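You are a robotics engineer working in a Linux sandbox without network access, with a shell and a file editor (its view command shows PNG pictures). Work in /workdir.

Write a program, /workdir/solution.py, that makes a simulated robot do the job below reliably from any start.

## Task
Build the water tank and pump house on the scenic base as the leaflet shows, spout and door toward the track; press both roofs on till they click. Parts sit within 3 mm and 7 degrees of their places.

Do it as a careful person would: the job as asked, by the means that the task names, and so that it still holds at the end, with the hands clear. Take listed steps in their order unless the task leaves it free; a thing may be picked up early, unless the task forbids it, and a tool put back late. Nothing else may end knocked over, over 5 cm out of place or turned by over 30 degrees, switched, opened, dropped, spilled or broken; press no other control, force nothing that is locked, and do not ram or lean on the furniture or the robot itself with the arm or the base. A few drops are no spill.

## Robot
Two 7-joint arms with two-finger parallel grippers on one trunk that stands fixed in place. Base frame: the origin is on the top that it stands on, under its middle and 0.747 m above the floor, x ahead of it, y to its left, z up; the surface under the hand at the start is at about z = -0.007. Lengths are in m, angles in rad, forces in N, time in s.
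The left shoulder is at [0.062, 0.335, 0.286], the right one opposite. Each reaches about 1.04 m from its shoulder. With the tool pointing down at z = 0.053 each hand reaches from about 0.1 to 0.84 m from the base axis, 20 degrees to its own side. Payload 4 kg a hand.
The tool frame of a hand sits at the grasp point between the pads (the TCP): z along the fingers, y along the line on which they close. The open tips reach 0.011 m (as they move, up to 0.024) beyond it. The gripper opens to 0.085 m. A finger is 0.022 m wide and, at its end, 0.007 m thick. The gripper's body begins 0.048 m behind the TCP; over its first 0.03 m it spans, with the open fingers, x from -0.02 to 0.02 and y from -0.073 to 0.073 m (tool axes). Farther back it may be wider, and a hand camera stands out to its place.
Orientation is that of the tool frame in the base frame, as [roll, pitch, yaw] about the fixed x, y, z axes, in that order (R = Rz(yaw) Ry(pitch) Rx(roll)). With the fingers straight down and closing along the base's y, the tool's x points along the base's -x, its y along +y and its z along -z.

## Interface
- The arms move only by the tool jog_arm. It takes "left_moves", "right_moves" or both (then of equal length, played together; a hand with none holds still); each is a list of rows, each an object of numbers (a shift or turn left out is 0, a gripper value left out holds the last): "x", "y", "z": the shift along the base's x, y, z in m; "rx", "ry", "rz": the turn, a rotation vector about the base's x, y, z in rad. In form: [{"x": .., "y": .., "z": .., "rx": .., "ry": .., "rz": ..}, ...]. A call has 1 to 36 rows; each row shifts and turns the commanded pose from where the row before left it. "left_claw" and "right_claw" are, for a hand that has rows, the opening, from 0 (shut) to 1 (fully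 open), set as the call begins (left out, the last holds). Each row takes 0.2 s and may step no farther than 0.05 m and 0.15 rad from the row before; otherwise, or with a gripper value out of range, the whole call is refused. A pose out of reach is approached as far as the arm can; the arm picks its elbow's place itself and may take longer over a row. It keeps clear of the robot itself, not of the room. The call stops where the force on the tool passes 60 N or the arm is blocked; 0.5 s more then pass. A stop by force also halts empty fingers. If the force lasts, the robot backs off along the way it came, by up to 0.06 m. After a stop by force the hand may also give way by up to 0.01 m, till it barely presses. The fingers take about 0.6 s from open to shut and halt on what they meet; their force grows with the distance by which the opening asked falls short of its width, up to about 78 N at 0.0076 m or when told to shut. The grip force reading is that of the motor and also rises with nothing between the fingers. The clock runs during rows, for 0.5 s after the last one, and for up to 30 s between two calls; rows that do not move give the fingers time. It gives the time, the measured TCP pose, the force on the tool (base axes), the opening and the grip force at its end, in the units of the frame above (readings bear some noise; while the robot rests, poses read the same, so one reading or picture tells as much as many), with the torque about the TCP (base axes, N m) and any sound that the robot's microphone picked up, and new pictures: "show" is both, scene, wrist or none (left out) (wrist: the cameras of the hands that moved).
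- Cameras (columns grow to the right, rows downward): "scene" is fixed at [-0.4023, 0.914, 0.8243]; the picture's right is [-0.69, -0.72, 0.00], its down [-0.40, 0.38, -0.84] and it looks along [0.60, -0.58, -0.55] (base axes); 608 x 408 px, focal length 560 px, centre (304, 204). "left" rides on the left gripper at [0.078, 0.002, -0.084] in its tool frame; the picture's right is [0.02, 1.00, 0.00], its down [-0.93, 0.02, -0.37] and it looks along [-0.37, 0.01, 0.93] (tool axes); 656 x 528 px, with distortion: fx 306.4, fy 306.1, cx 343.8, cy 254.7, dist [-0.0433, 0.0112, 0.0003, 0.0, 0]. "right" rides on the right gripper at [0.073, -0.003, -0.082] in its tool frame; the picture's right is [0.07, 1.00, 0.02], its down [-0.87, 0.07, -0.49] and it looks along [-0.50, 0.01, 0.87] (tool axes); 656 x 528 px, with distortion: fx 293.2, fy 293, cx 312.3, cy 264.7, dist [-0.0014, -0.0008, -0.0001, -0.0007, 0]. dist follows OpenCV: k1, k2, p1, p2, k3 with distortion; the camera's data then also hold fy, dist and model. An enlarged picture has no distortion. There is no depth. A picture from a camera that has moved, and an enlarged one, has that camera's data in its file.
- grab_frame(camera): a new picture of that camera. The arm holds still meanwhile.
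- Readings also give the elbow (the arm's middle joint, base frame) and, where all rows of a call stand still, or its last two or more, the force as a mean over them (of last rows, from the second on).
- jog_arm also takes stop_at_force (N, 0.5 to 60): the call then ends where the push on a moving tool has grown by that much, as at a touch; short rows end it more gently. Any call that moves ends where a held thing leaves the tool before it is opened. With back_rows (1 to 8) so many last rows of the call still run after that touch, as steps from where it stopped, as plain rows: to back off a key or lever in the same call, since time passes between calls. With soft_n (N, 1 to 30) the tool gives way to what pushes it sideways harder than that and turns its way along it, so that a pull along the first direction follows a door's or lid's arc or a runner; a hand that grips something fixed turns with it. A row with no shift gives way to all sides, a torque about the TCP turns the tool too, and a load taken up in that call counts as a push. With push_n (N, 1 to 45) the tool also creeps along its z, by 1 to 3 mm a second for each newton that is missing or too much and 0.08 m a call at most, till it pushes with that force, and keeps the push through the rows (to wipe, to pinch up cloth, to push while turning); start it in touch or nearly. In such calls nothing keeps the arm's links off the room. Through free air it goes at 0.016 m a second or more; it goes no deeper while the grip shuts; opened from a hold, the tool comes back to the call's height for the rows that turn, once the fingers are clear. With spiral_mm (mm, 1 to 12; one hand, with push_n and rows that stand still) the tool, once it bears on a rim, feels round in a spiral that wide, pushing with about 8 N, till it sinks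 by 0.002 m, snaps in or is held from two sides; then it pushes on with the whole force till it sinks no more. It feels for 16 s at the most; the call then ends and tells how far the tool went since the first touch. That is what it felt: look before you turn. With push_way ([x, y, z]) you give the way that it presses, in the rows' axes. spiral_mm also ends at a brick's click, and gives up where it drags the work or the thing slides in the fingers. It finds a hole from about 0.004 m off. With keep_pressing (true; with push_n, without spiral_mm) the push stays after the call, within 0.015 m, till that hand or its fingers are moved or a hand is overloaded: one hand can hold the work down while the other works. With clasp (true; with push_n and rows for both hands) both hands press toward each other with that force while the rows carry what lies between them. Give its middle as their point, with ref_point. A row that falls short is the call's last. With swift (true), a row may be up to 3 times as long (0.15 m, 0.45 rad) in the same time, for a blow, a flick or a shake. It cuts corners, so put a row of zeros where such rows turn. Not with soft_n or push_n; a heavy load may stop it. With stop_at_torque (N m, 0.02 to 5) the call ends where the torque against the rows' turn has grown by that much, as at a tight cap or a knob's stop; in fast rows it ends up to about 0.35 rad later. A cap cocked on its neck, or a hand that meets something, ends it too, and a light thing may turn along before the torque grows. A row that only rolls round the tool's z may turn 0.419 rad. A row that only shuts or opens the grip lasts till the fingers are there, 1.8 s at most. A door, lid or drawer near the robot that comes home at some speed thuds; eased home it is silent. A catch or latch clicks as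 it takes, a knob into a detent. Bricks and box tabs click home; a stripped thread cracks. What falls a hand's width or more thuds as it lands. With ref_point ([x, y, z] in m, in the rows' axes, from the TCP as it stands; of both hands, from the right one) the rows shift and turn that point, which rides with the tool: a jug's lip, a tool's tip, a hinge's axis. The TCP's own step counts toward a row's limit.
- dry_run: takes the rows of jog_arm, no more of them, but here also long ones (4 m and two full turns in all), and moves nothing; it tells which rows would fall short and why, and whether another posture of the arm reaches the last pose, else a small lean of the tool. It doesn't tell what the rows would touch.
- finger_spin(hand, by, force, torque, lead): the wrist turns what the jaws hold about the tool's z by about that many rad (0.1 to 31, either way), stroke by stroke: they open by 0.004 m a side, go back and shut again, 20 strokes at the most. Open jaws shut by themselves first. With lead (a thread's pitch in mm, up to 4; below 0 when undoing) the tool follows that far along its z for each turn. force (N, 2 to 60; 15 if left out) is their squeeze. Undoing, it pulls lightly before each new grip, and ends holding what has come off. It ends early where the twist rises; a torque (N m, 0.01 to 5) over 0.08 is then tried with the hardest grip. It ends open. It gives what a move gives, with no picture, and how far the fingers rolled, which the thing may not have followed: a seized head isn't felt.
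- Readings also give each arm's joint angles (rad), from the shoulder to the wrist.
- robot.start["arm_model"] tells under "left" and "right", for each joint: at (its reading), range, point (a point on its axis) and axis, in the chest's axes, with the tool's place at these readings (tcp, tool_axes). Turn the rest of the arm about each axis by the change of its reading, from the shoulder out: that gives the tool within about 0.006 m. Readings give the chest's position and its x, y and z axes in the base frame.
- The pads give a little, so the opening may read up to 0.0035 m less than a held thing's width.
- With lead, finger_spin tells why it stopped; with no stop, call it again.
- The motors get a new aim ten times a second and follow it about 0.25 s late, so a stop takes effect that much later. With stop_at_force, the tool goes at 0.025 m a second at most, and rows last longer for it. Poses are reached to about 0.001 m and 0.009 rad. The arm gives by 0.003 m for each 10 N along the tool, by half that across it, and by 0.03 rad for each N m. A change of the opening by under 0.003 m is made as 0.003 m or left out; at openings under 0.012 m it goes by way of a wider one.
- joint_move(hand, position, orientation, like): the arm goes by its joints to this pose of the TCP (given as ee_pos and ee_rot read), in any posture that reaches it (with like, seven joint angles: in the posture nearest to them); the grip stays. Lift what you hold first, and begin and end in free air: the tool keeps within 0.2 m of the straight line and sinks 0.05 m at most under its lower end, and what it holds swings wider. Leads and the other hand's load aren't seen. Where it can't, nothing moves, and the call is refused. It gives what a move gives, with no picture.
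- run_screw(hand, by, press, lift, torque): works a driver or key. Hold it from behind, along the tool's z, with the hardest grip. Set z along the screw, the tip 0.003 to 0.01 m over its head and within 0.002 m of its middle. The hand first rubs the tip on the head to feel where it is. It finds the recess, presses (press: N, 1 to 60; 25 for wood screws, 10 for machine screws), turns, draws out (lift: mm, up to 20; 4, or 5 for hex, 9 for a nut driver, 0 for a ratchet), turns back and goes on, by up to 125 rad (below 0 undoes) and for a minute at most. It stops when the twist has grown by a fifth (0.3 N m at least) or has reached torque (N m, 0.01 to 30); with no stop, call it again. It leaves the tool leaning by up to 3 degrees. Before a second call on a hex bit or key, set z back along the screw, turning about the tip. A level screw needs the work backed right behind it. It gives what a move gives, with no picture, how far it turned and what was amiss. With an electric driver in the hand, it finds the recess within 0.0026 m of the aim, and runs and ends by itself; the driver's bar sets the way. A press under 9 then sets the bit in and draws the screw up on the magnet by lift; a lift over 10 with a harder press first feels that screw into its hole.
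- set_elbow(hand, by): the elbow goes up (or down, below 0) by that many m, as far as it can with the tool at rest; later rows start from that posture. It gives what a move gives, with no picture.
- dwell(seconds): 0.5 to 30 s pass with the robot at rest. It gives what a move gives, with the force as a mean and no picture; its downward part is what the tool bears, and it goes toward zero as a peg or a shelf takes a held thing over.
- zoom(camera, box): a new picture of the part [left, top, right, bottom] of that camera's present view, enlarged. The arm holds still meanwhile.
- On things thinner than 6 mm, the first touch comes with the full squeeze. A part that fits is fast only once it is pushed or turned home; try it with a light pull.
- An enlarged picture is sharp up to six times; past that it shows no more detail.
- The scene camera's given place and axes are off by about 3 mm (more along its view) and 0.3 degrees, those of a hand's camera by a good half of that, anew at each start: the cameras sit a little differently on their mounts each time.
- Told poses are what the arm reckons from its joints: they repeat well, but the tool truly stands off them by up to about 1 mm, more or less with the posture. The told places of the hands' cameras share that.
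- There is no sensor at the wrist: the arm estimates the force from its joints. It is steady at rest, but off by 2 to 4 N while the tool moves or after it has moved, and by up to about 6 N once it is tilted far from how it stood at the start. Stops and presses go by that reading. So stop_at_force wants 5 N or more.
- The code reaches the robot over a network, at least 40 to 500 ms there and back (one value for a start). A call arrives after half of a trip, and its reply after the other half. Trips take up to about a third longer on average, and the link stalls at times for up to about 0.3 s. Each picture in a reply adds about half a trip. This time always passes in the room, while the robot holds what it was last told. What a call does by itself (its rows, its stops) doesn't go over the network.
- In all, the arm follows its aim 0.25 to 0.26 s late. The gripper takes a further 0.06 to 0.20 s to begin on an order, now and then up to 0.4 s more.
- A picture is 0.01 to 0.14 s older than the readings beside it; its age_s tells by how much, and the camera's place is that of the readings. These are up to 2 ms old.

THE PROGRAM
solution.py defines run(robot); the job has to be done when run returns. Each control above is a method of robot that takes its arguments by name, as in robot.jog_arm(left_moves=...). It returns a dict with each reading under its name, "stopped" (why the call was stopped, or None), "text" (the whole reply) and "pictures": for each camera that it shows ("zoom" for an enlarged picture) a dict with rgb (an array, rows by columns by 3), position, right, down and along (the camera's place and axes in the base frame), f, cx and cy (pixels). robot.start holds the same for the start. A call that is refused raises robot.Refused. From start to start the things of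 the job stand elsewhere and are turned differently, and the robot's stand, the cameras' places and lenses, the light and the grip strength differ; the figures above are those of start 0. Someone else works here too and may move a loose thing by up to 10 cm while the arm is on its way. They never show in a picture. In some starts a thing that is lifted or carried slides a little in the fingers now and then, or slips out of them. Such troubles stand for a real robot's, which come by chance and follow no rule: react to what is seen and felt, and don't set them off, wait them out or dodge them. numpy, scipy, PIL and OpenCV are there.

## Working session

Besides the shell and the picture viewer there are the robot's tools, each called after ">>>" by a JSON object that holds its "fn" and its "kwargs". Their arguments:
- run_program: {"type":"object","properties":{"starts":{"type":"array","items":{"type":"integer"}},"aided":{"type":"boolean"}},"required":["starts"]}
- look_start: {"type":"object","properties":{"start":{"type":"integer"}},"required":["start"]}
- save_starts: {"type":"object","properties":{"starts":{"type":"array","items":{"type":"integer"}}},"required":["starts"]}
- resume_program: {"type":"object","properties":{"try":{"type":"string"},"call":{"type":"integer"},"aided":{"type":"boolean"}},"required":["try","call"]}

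Start 0 reads:
t: 0.0
left_ee_pos: [0.5149, 0.4533, 0.3019]
left_ee_rot: [-3.141, 0.0, 3.141]
left_force: [0.0, 0.0, 0.0]
left_moment: [0.0, 0.0, 0.0]
left_width: 0.0852
left_grasp_force: 0.0
left_joint angles: [0.321, 0.508, 0.974, 1.396, -0.417, 1.452, -2.501]
left_elbow: [0.261, 0.2719, 0.6509]
right_ee_pos: [0.374, -0.0436, 0.3372]
right_ee_rot: [3.142, 0.0, 3.141]
right_force: [0.0, 0.0, 0.0]
right_moment: [0.0, 0.0, 0.0]
right_width: 0.0852
right_grasp_force: 0.1
right_joint angles: [0.641, 0.279, -0.133, 1.433, 0.037, 1.431, 2.37]
right_elbow: [0.1558, -0.265, 0.69]
chest position: [0.0001, -0.0, 0.2859]
chest axes: [[1.0, 0.0002, 0.0], [-0.0002, 1.0, 0.0], [0.0, 0.0, 1.0]]
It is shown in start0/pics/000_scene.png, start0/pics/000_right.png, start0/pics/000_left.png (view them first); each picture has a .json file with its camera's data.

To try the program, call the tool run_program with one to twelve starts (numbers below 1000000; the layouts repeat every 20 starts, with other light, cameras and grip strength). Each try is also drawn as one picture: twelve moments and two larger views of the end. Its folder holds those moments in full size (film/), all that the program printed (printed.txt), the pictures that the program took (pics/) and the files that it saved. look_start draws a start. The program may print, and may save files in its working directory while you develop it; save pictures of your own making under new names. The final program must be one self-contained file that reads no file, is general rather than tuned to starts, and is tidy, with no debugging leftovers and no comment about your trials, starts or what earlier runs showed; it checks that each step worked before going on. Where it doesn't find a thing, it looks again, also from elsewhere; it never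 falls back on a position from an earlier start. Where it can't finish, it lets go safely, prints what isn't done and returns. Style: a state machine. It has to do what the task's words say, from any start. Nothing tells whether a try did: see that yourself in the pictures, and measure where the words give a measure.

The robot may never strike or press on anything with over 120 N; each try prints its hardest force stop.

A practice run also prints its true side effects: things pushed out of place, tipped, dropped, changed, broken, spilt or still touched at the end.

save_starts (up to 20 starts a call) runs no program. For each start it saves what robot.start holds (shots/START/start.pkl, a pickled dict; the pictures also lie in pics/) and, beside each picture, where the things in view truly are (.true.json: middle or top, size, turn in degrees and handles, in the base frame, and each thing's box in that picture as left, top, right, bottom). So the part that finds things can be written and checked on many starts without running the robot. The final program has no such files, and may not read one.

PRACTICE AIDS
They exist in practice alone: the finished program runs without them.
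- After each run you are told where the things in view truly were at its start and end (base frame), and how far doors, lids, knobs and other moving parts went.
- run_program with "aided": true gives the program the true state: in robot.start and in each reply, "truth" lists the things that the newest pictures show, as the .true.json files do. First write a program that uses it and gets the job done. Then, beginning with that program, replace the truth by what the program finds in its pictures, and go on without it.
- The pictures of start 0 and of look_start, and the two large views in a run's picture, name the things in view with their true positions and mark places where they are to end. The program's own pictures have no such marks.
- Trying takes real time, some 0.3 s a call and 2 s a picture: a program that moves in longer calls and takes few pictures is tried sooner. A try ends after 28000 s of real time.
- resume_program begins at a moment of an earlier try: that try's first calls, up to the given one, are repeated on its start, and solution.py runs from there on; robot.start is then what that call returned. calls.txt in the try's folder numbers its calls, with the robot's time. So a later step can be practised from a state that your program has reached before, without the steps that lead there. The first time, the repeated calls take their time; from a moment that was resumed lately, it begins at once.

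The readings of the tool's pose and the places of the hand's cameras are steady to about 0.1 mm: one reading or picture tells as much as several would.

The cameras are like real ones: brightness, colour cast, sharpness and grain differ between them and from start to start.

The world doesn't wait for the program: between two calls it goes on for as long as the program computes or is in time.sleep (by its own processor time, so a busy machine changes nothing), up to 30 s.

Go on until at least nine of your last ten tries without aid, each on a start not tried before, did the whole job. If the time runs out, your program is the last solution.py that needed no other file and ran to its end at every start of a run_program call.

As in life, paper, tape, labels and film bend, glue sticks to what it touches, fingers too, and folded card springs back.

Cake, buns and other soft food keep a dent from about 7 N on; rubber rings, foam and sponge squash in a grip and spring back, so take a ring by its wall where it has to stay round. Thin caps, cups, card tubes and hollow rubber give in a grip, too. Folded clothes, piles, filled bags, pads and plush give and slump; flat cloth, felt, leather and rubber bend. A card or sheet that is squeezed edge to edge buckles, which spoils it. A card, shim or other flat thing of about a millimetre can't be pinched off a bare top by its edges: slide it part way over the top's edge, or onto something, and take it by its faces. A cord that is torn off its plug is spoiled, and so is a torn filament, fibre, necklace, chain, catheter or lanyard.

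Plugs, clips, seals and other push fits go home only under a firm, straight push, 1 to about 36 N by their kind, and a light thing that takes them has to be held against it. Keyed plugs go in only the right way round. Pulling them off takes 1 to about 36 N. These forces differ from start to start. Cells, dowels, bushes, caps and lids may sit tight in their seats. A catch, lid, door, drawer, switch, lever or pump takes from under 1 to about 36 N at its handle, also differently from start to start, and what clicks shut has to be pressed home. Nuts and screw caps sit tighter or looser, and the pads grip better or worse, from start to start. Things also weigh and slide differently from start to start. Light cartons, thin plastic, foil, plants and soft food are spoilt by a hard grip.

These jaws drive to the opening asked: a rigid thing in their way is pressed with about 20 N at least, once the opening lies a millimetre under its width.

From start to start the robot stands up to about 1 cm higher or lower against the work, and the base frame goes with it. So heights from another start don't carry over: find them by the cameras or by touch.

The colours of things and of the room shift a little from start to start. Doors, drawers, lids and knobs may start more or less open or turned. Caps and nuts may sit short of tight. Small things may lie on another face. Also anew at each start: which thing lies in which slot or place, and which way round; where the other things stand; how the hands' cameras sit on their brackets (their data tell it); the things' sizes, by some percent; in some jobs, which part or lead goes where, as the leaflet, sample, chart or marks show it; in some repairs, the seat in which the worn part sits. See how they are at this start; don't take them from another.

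```bash
cd /workdir; ls -laR . | head -50; cat start0/pics/*.json; nproc; free -g; python3 -c "import cv2, scipy, numpy; print(cv2.__version__, scipy.__version__, numpy.__version__)"; pip list 2>/dev/null
```

```text
.:
total 16
drwxr-xr-x  4 agent agent 4096 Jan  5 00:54 .
drwxr-xr-x 22 root  root  4096 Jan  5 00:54 ..
drwxr-xr-x  2 agent agent 4096 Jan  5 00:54 pics
drwxr-xr-x  3 agent agent 4096 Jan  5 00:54 start0

./pics:
total 8
drwxr-xr-x 2 agent agent 4096 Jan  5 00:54 .
drwxr-xr-x 4 agent agent 4096 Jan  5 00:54 ..

./start0:
total 12
drwxr-xr-x 3 agent agent 4096 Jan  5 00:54 .
drwxr-xr-x 4 agent agent 4096 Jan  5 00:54 ..
drwxr-xr-x 2 agent agent 4096 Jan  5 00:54 pics

./start0/pics:
total 1212
drwxr-xr-x 2 agent agent   4096 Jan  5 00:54 .
drwxr-xr-x 3 agent agent   4096 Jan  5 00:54 ..
-rw-r--r-- 1 agent agent    272 Jan  1  1970 000_left.json
-rw-r--r-- 1 agent agent 360802 Jan  1  1970 000_left.png
-rw-r--r-- 1 agent agent    280 Jan  1  1970 000_right.json
-rw-r--r-- 1 agent agent 425769 Jan  1  1970 000_right.png
-rw-r--r-- 1 agent agent    199 Jan  1  1970 000_scene.json
-rw-r--r-- 1 agent agent 427443 Jan  1  1970 000_scene.png
{"position": [0.4384, 0.456, 0.3879], "right": [-0.0227, 0.9998, 0.0011], "down": [0.9284, 0.0206, 0.3709], "along": [0.3708, 0.0095, -0.9286], "f": 306.4, "cx": 343.8, "cy": 254.7, "fy": 306.1, "dist": [-0.0433, 0.0112, 0.0003, 0.0, 0], "model": "radial", "age_s": 0.041}{"position": [0.3015, -0.0463, 0.4185], "right": [-0.0676, 0.9974, -0.0231], "down": [0.8661, 0.0702, 0.495], "along": [0.4953, 0.0135, -0.8686], "f": 293.2, "cx": 312.3, "cy": 264.7, "fy": 293.0, "dist": [-0.0014, -0.0008, -0.0001, -0.0007, 0], "model": "radial", "age_s": 0.037}{"position": [-0.4023, 0.914, 0.8243], "right": [-0.6934, -0.7206, 0.0], "down": [-0.3957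, 0.3808, -0.8357], "along": [0.6022, -0.5795, -0.5492], "f": 560.5, "cx": 304.0, "cy": 204.0, "age_s": 0.025}2
               total        used        free      shared  buff/cache   available
Mem:               3           0           3           0           0           3
Swap:              0           0           0
4.12.0 1.16.1 2.3.5
```

View /workdir/start0/pics/000_scene.png

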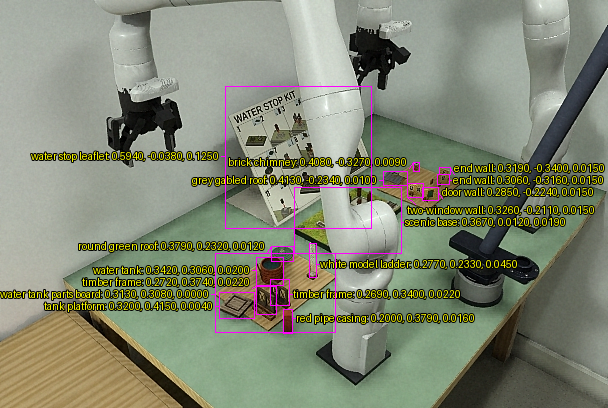

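View /workdir/start0/pics/000_right.png

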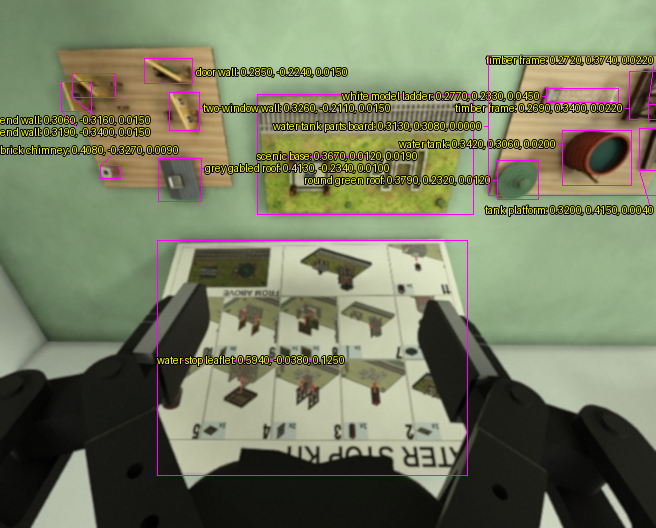

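View /workdir/start0/pics/000_left.png

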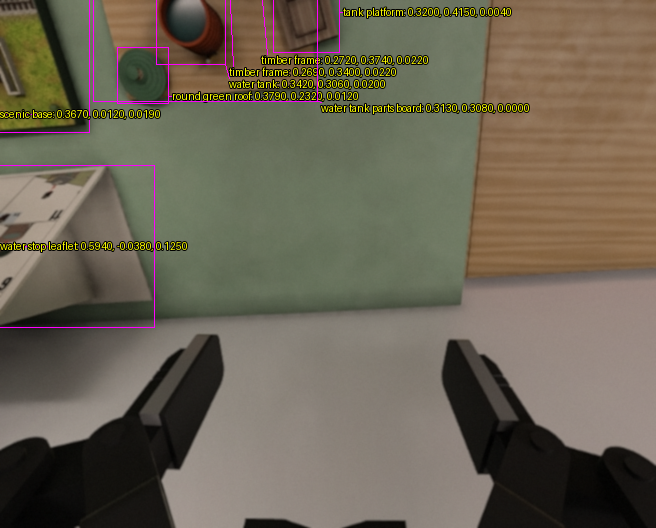

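>>> {"fn": "save_starts", "kwargs": {"starts": [0,1,2,3,4,5,6,7,8,9,10,11,12,13,14,15,16,17,18,19]}}

```text
shots/0: start.pkl, pics/000_scene.true.json, pics/000_right.true.json, pics/000_left.true.json
shots/1: start.pkl, pics/000_scene.true.json, pics/000_right.true.json, pics/000_left.true.json
shots/2: start.pkl, pics/000_scene.true.json, pics/000_right.true.json, pics/000_left.true.json
shots/3: start.pkl, pics/000_scene.true.json, pics/000_right.true.json, pics/000_left.true.json
shots/4: start.pkl, pics/000_scene.true.json, pics/000_right.true.json, pics/000_left.true.json
shots/5: start.pkl, pics/000_scene.true.json, pics/000_right.true.json, pics/000_left.true.json
shots/6: start.pkl, pics/000_scene.true.json, pics/000_right.true.json, pics/000_left.true.json
shots/7: start.pkl, pics/000_scene.true.json, pics/000_right.true.json, pics/000_left.true.json
shots/8: start.pkl, pics/000_scene.true.json, pics/000_right.true.json, pics/000_left.true.json
shots/9: start.pkl, pics/000_scene.true.json, pics/000_right.true.json, pics/000_left.true.json
shots/10: start.pkl, pics/000_scene.true.json, pics/000_right.true.json, pics/000_left.true.json
shots/11: start.pkl, pics/000_scene.true.json, pics/000_right.true.json, pics/000_left.true.json
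shots/12: start.pkl, pics/000_scene.true.json, pics/000_right.true.json, pics/000_left.true.json
shots/13: start.pkl, pics/000_scene.true.json, pics/000_right.true.json, pics/000_left.true.json
shots/14: start.pkl, pics/000_scene.true.json, pics/000_right.true.json, pics/000_left.true.json
shots/15: start.pkl, pics/000_scene.true.json, pics/000_right.true.json, pics/000_left.true.json
shots/16: start.pkl, pics/000_scene.true.json, pics/000_right.true.json, pics/000_left.true.json
shots/17: start.pkl, pics/000_scene.true.json, pics/000_right.true.json, pics/000_left.true.json
shots/18: start.pkl, pics/000_scene.true.json, pics/000_right.true.json, pics/000_left.true.json
shots/19: start.pkl, pics/000_scene.true.json, pics/000_right.true.json, pics/000_left.true.json
```

>>> {"fn": "look_start", "kwargs": {"start": 1}}

```text
t: 0.0
left_ee_pos: [0.4826, 0.4345, 0.3483]
left_ee_rot: [3.142, 0.0, -3.141]
left_force: [0.0, 0.0, 0.0]
left_moment: [0.0, 0.0, 0.0]
left_width: 0.0851
left_grasp_force: 0.1
left_joint angles: [0.265, 0.337, 0.745, 1.393, -0.227, 1.499, -2.676]
left_elbow: [0.1999, 0.299, 0.6819]
right_ee_pos: [0.373, -0.0466, 0.2966]
right_ee_rot: [-3.141, -0.002, -3.139]
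right_force: [0.0, 0.0, 0.0]
right_moment: [0.0, 0.0, 0.0]
right_width: 0.0851
right_grasp_force: 0.0
right_joint angles: [0.625, 0.293, -0.143, 1.548, 0.042, 1.304, 2.37]
right_elbow: [0.161, -0.2638, 0.689]
chest position: [0.0, 0.0002, 0.2858]
chest axes: [[1.0, 0.0002, 0.0], [-0.0002, 1.0, 0.0], [0.0, 0.0, 1.0]]
pictures: runs/002_start1/pics/000_scene.png, runs/002_start1/pics/000_right.png, runs/002_start1/pics/000_left.png
```

```bash
cd /workdir; cat shots/0/pics/000_right.true.json; echo; cat shots/0/pics/000_scene.true.json; echo; python3 -c "
import pickle
d=pickle.load(open('shots/0/start.pkl','rb'))
for k,v in d.items():
    if k!='pictures': print(k, v)
for k,v in d['pictures'].items(): print(k,{a:(b if a!='rgb' else b.shape) for a,b in v.items()})
"
```

```text
{"time_s": 0.0, "things": [{"name": "scenic base", "centre": [0.367, 0.012, 0.019], "size": [0.26, 0.148, 0.052], "yaw": -85.0, "tilt": 0, "foot_top_z": [-0.007, 0.045], "box": [257, 94, 473, 214]}, {"name": "red pipe casing", "centre": [0.2, 0.379, 0.016], "size": [0.017, 0.017, 0.048], "yaw": -131.0, "tilt": 0, "foot_top_z": [-0.007, 0.04]}, {"name": "timber frame", "centre": [0.272, 0.374, 0.022], "size": [0.008, 0.048, 0.048], "yaw": 96.0, "tilt": 0, "foot_top_z": [-0.002, 0.046], "box": [648, 104, 659, 123]}, {"name": "timber frame", "centre": [0.269, 0.34, 0.022], "size": [0.008, 0.048, 0.048], "yaw": 95.0, "tilt": 0, "foot_top_z": [-0.002, 0.046], "box": [629, 71, 659, 119]}, {"name": "tank platform", "centre": [0.32, 0.415, 0.004], "size": [0.051, 0.054, 0.011], "yaw": 17.0, "tilt": 0, "foot_top_z": [-0.002, 0.01], "box": [639, 128, 659, 170]}, {"name": "water tank", "centre": [0.342, 0.306, 0.02], "size": [0.048, 0.065, 0.044], "yaw": 113.0, "tilt": 0, "foot_top_z": [-0.002, 0.043], "box":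 [562, 130, 631, 185]}, {"name": "white model ladder", "centre": [0.277, 0.233, 0.045], "size": [0.011, 0.012, 0.093], "yaw": -85.0, "tilt": 0, "foot_top_z": [-0.002, 0.091], "box": [546, 88, 618, 102]}, {"name": "door wall", "centre": [0.285, -0.224, 0.015], "size": [0.041, 0.004, 0.033], "yaw": -115.0, "tilt": 0, "foot_top_z": [-0.002, 0.031], "box": [144, 58, 192, 83]}, {"name": "two-window wall", "centre": [0.326, -0.211, 0.015], "size": [0.041, 0.004, 0.033], "yaw": 23.0, "tilt": 0, "foot_top_z": [-0.002, 0.031], "box": [169, 92, 199, 130]}, {"name": "end wall", "centre": [0.306, -0.316, 0.015], "size": [0.03, 0.004, 0.033], "yaw": 48.0, "tilt": 0, "foot_top_z": [-0.002, 0.031], "box": [72, 73, 115, 97]}, {"name": "end wall", "centre": [0.319, -0.34, 0.015], "size": [0.03, 0.004, 0.033], "yaw": 5.0, "tilt": 0, "foot_top_z": [-0.002, 0.031], "box": [61, 81, 91, 111]}, {"name": "brick chimney", "centre": [0.408, -0.327, 0.009], "size": [0.012, 0.012, 0.021], "yaw": -1.0, "tilt": 0, "foot_top_z": [-0.002, 0.019], "box": [100, 165, 120, 178]}, {"name": "round green roof", "centre": [0.379, 0.232, 0.012], "size": [0.053, 0.053, 0.028], "yaw": 11.0, "tilt": 0, "foot_top_z": [-0.002, 0.026], "box": [497, 160, 538, 199]}, {"name": "grey gabled roof", "centre": [0.413, -0.234, 0.01], "size": [0.054, 0.045, 0.024], "yaw": -172.0, "tilt": 0, "foot_top_z": [-0.002, 0.022], "box": [158, 158, 201, 201]}, {"name": "water stop leaflet", "centre": [0.594, -0.038, 0.125], "size": [0.42, 0.193, 0.265], "yaw": -84.0, "tilt": 0, "foot_top_z": [-0.007, 0.258], "box": [157, 240, 467, 475]}, {"name": "water tank parts board", "centre": [0.313, 0.308, 0.0], "size": [0.219, 0.163, 0.014], "yaw": -85.0, "tilt": 0, "foot_top_z": [-0.007, 0.007], "box": [488, 55, 659, 195]}]}
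{"time_s": 0.0, "things": [{"name": "scenic base", "centre": [0.367, 0.012, 0.019], "size": [0.26, 0.148, 0.052], "yaw": -85.0, "tilt": 0, "foot_top_z": [-0.007, 0.045], "box": [294, 187, 401, 253]}, {"name": "red pipe casing", "centre": [0.2, 0.379, 0.016], "size": [0.017, 0.017, 0.048], "yaw": -131.0, "tilt": 0, "foot_top_z": [-0.007, 0.04], "box": [283, 309, 292, 333]}, {"name": "timber frame", "centre": [0.272, 0.374, 0.022], "size": [0.008, 0.048, 0.048], "yaw": 96.0, "tilt": 0, "foot_top_z": [-0.002, 0.046], "box": [256, 286, 276, 314]}, {"name": "timber frame", "centre": [0.269, 0.34, 0.022], "size": [0.008, 0.048, 0.048], "yaw": 95.0, "tilt": 0, "foot_top_z": [-0.002, 0.046], "box": [270, 279, 289, 305]}, {"name": "tank platform", "centre": [0.32, 0.415, 0.004], "size": [0.051, 0.054, 0.011], "yaw": 17.0, "tilt": 0, "foot_top_z": [-0.002, 0.01], "box": [219, 292, 254, 318]}, {"name": "water tank", "centre": [0.342, 0.306, 0.02], "size": [0.048, 0.065, 0.044], "yaw": 113.0, "tilt": 0, "foot_top_z": [-0.002, 0.043], "box": [256, 257, 283, 285]}, {"name": "white model ladder", "centre": [0.277, 0.233, 0.045], "size": [0.011, 0.012, 0.093], "yaw": -85.0, "tilt": 0, "foot_top_z": [-0.002, 0.091], "box": [309, 243, 316, 277]}, {"name": "door wall", "centre": [0.285, -0.224, 0.015], "size": [0.041, 0.004, 0.033], "yaw": -115.0, "tilt": 0, "foot_top_z": [-0.002, 0.031], "box": [422, 187, 438, 200]}, {"name": "two-window wall", "centre": [0.326, -0.211, 0.015], "size": [0.041, 0.004, 0.033], "yaw": 23.0, "tilt": 0, "foot_top_z": [-0.002, 0.031], "box": [407, 183, 423, 197]}, {"name": "end wall", "centre": [0.306, -0.316, 0.015], "size": [0.03, 0.004, 0.033], "yaw": 48.0, "tilt": 0, "foot_top_z": [-0.002, 0.031], "box": [437, 174, 449, 184]}, {"name": "end wall", "centre":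 [0.319, -0.34, 0.015], "size": [0.03, 0.004, 0.033], "yaw": 5.0, "tilt": 0, "foot_top_z": [-0.002, 0.031], "box": [439, 167, 450, 174]}, {"name": "brick chimney", "centre": [0.408, -0.327, 0.009], "size": [0.012, 0.012, 0.021], "yaw": -1.0, "tilt": 0, "foot_top_z": [-0.002, 0.019], "box": [413, 162, 419, 171]}, {"name": "round green roof", "centre": [0.379, 0.232, 0.012], "size": [0.053, 0.053, 0.028], "yaw": 11.0, "tilt": 0, "foot_top_z": [-0.002, 0.026], "box": [271, 246, 293, 261]}, {"name": "grey gabled roof", "centre": [0.413, -0.234, 0.01], "size": [0.054, 0.045, 0.024], "yaw": -172.0, "tilt": 0, "foot_top_z": [-0.002, 0.022], "box": [383, 171, 407, 185]}, {"name": "water stop leaflet", "centre": [0.594, -0.038, 0.125], "size": [0.42, 0.193, 0.265], "yaw": -84.0, "tilt": 0, "foot_top_z": [-0.007, 0.258], "box": [225, 86, 371, 228]}, {"name": "water tank parts board", "centre": [0.313, 0.308, 0.0], "size": [0.219, 0.163, 0.014], "yaw": -85.0, "tilt": 0, "foot_top_z": [-0.007, 0.007], "box": [215, 253, 335, 332]}]}
stopped None
text t: 0.0
left_ee_pos: [0.5149, 0.4533, 0.3019]
left_ee_rot: [-3.141, 0.0, 3.141]
left_force: [0.0, 0.0, 0.0]
left_moment: [0.0, 0.0, 0.0]
left_width: 0.0852
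left_grasp_force: 0.0
left_joint angles: [0.321, 0.508, 0.974, 1.396, -0.417, 1.452, -2.501]
left_elbow: [0.261, 0.2719, 0.6509]
right_ee_pos: [0.374, -0.0436, 0.3372]
right_ee_rot: [3.142, 0.0, 3.141]
right_force: [0.0, 0.0, 0.0]
right_moment: [0.0, 0.0, 0.0]
right_width: 0.0852
right_grasp_force: 0.1
right_joint angles: [0.641, 0.279, -0.133, 1.433, 0.037, 1.431, 2.37]
right_elbow: [0.1558, -0.265, 0.69]
chest position: [0.0001, -0.0, 0.2859]
chest axes: [[1.0, 0.0002, 0.0], [-0.0002, 1.0, 0.0], [0.0, 0.0, 1.0]]
t 0.0
left_ee_pos [0.5149, 0.4533, 0.3019]
left_ee_rot [-3.141, 0.0, 3.141]
left_force [0.0, 0.0, 0.0]
left_moment [0.0, 0.0, 0.0]
left_width 0.0852
left_grasp_force 0.0
left_joint angles [0.321, 0.508, 0.974, 1.396, -0.417, 1.452, -2.501]
left_elbow [0.261, 0.2719, 0.6509]
right_ee_pos [0.374, -0.0436, 0.3372]
right_ee_rot [3.142, 0.0, 3.141]
right_force [0.0, 0.0, 0.0]
right_moment [0.0, 0.0, 0.0]
right_width 0.0852
right_grasp_force 0.1
right_joint angles [0.641, 0.279, -0.133, 1.433, 0.037, 1.431, 2.37]
right_elbow [0.1558, -0.265, 0.69]
chest position [0.0001, -0.0, 0.2859]
chest axes [[1.0, 0.0002, 0.0], [-0.0002, 1.0, 0.0], [0.0, 0.0, 1.0]]
arm_model {'left': {'at': [0.32114, 0.50772, 0.97354, 1.39591, -0.41661, 1.45281, -2.50088], 'range': [[-3.05433, 3.05433], [-2.19911, 2.19911], [-3.05433, 3.05433], [0.03491, 2.53073], [-3.05433, 3.05433], [-2.04204, 2.04204], [-3.05433, 3.05433]], 'point': [[0.06, 0.33, -0.1283], [0.0617, 0.3351, 0.0], [0.1608, 0.3089, 0.1839], [0.261, 0.2717, 0.3652], [0.4303, 0.3905, 0.3382], [0.5148, 0.4532, 0.3258], [0.5149, 0.4531, 0.1583]], 'axis': [[0.0, 0.0, -1.0], [0.3157, 0.9489, 0.0], [0.4613, -0.1535, 0.8739], [-0.5081, 0.7617, 0.402], [0.7965, 0.5932, -0.1172], [-0.5973, 0.802, 0.0001], [0.0004, 0.0004, -1.0]], 'slides':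 [False, False, False, False, False, False, False], 'tcp': [0.515, 0.4532, 0.0163], 'tool_axes': [[-1.0, 0.0005, -0.0004], [0.0005, 1.0, 0.0004], [0.0004, 0.0004, -1.0]]}, 'right': {'at': [0.64036, 0.2796, -0.13212, 1.43361, 0.03735, 1.431, 2.36928], 'range': [[-3.05433, 3.05433], [-2.19911, 2.19911], [-3.05433, 3.05433], [0.03491, 2.53073], [-3.05433, 3.05433], [-2.04204, 2.04204], [-3.05433, 3.05433]], 'point': [[0.06, -0.33, -0.1283], [0.0632, -0.3343, 0.0], [0.1136, -0.3047, 0.2022], [0.1557, -0.2655, 0.4047], [0.2991, -0.1168, 0.3758], [0.3741, -0.0435, 0.361], [0.374, -0.0435, 0.1936]], 'axis': [[0.0, 0.0, 1.0], [-0.5975, 0.8019, 0.0], [-0.2213, -0.1649, -0.9612], [-0.6938, 0.7192, 0.0364], [-0.7091, -0.6911, 0.1396], [-0.698, 0.7161, -0.0006], [-0.0002, 0.0006, 1.0]], 'slides': [False, False, False, False, False, False, False], 'tcp': [0.374, -0.0435, 0.0515], 'tool_axes': [[-1.0, -0.0003, -0.0002], [-0.0003, 1.0, -0.0006], [0.0002, -0.0006, -1.0]]}}
scene {'position': array([-0.4023,  0.914 ,  0.8243]), 'right': array([-0.6934, -0.7206,  0.    ]), 'down': array([-0.3957,  0.3808, -0.8357]), 'along': array([ 0.6022, -0.5795, -0.5492]), 'f': 560.5, 'cx': 304.0, 'cy': 204.0, 'age_s': 0.025, 'rgb': (408, 608, 3)}
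right {'position': array([ 0.3015, -0.0463,  0.4185]), 'right': array([-0.0676,  0.9974, -0.0231]), 'down': array([0.8661, 0.0702, 0.495 ]), 'along': array([ 0.4953,  0.0135, -0.8686]), 'f': 293.2, 'cx': 312.3, 'cy': 264.7, 'fy': 293.0, 'dist': array([-0.0014, -0.0008, -0.0001, -0.0007,  0.    ]), 'model': 'radial', 'age_s': 0.037, 'rgb': (528, 656, 3)}
left {'position': array([0.4384, 0.456 , 0.3879]), 'right': array([-0.0227,  0.9998,  0.0011]), 'down': array([0.9284, 0.0206, 0.3709]), 'along': array([ 0.3708,  0.0095, -0.9286]), 'f': 306.4, 'cx': 343.8, 'cy': 254.7, 'fy': 306.1, 'dist': array([-0.0433,  0.0112,  0.0003,  0.    ,  0.    ]), 'model': 'radial', 'age_s': 0.041, 'rgb': (528, 656, 3)}
```

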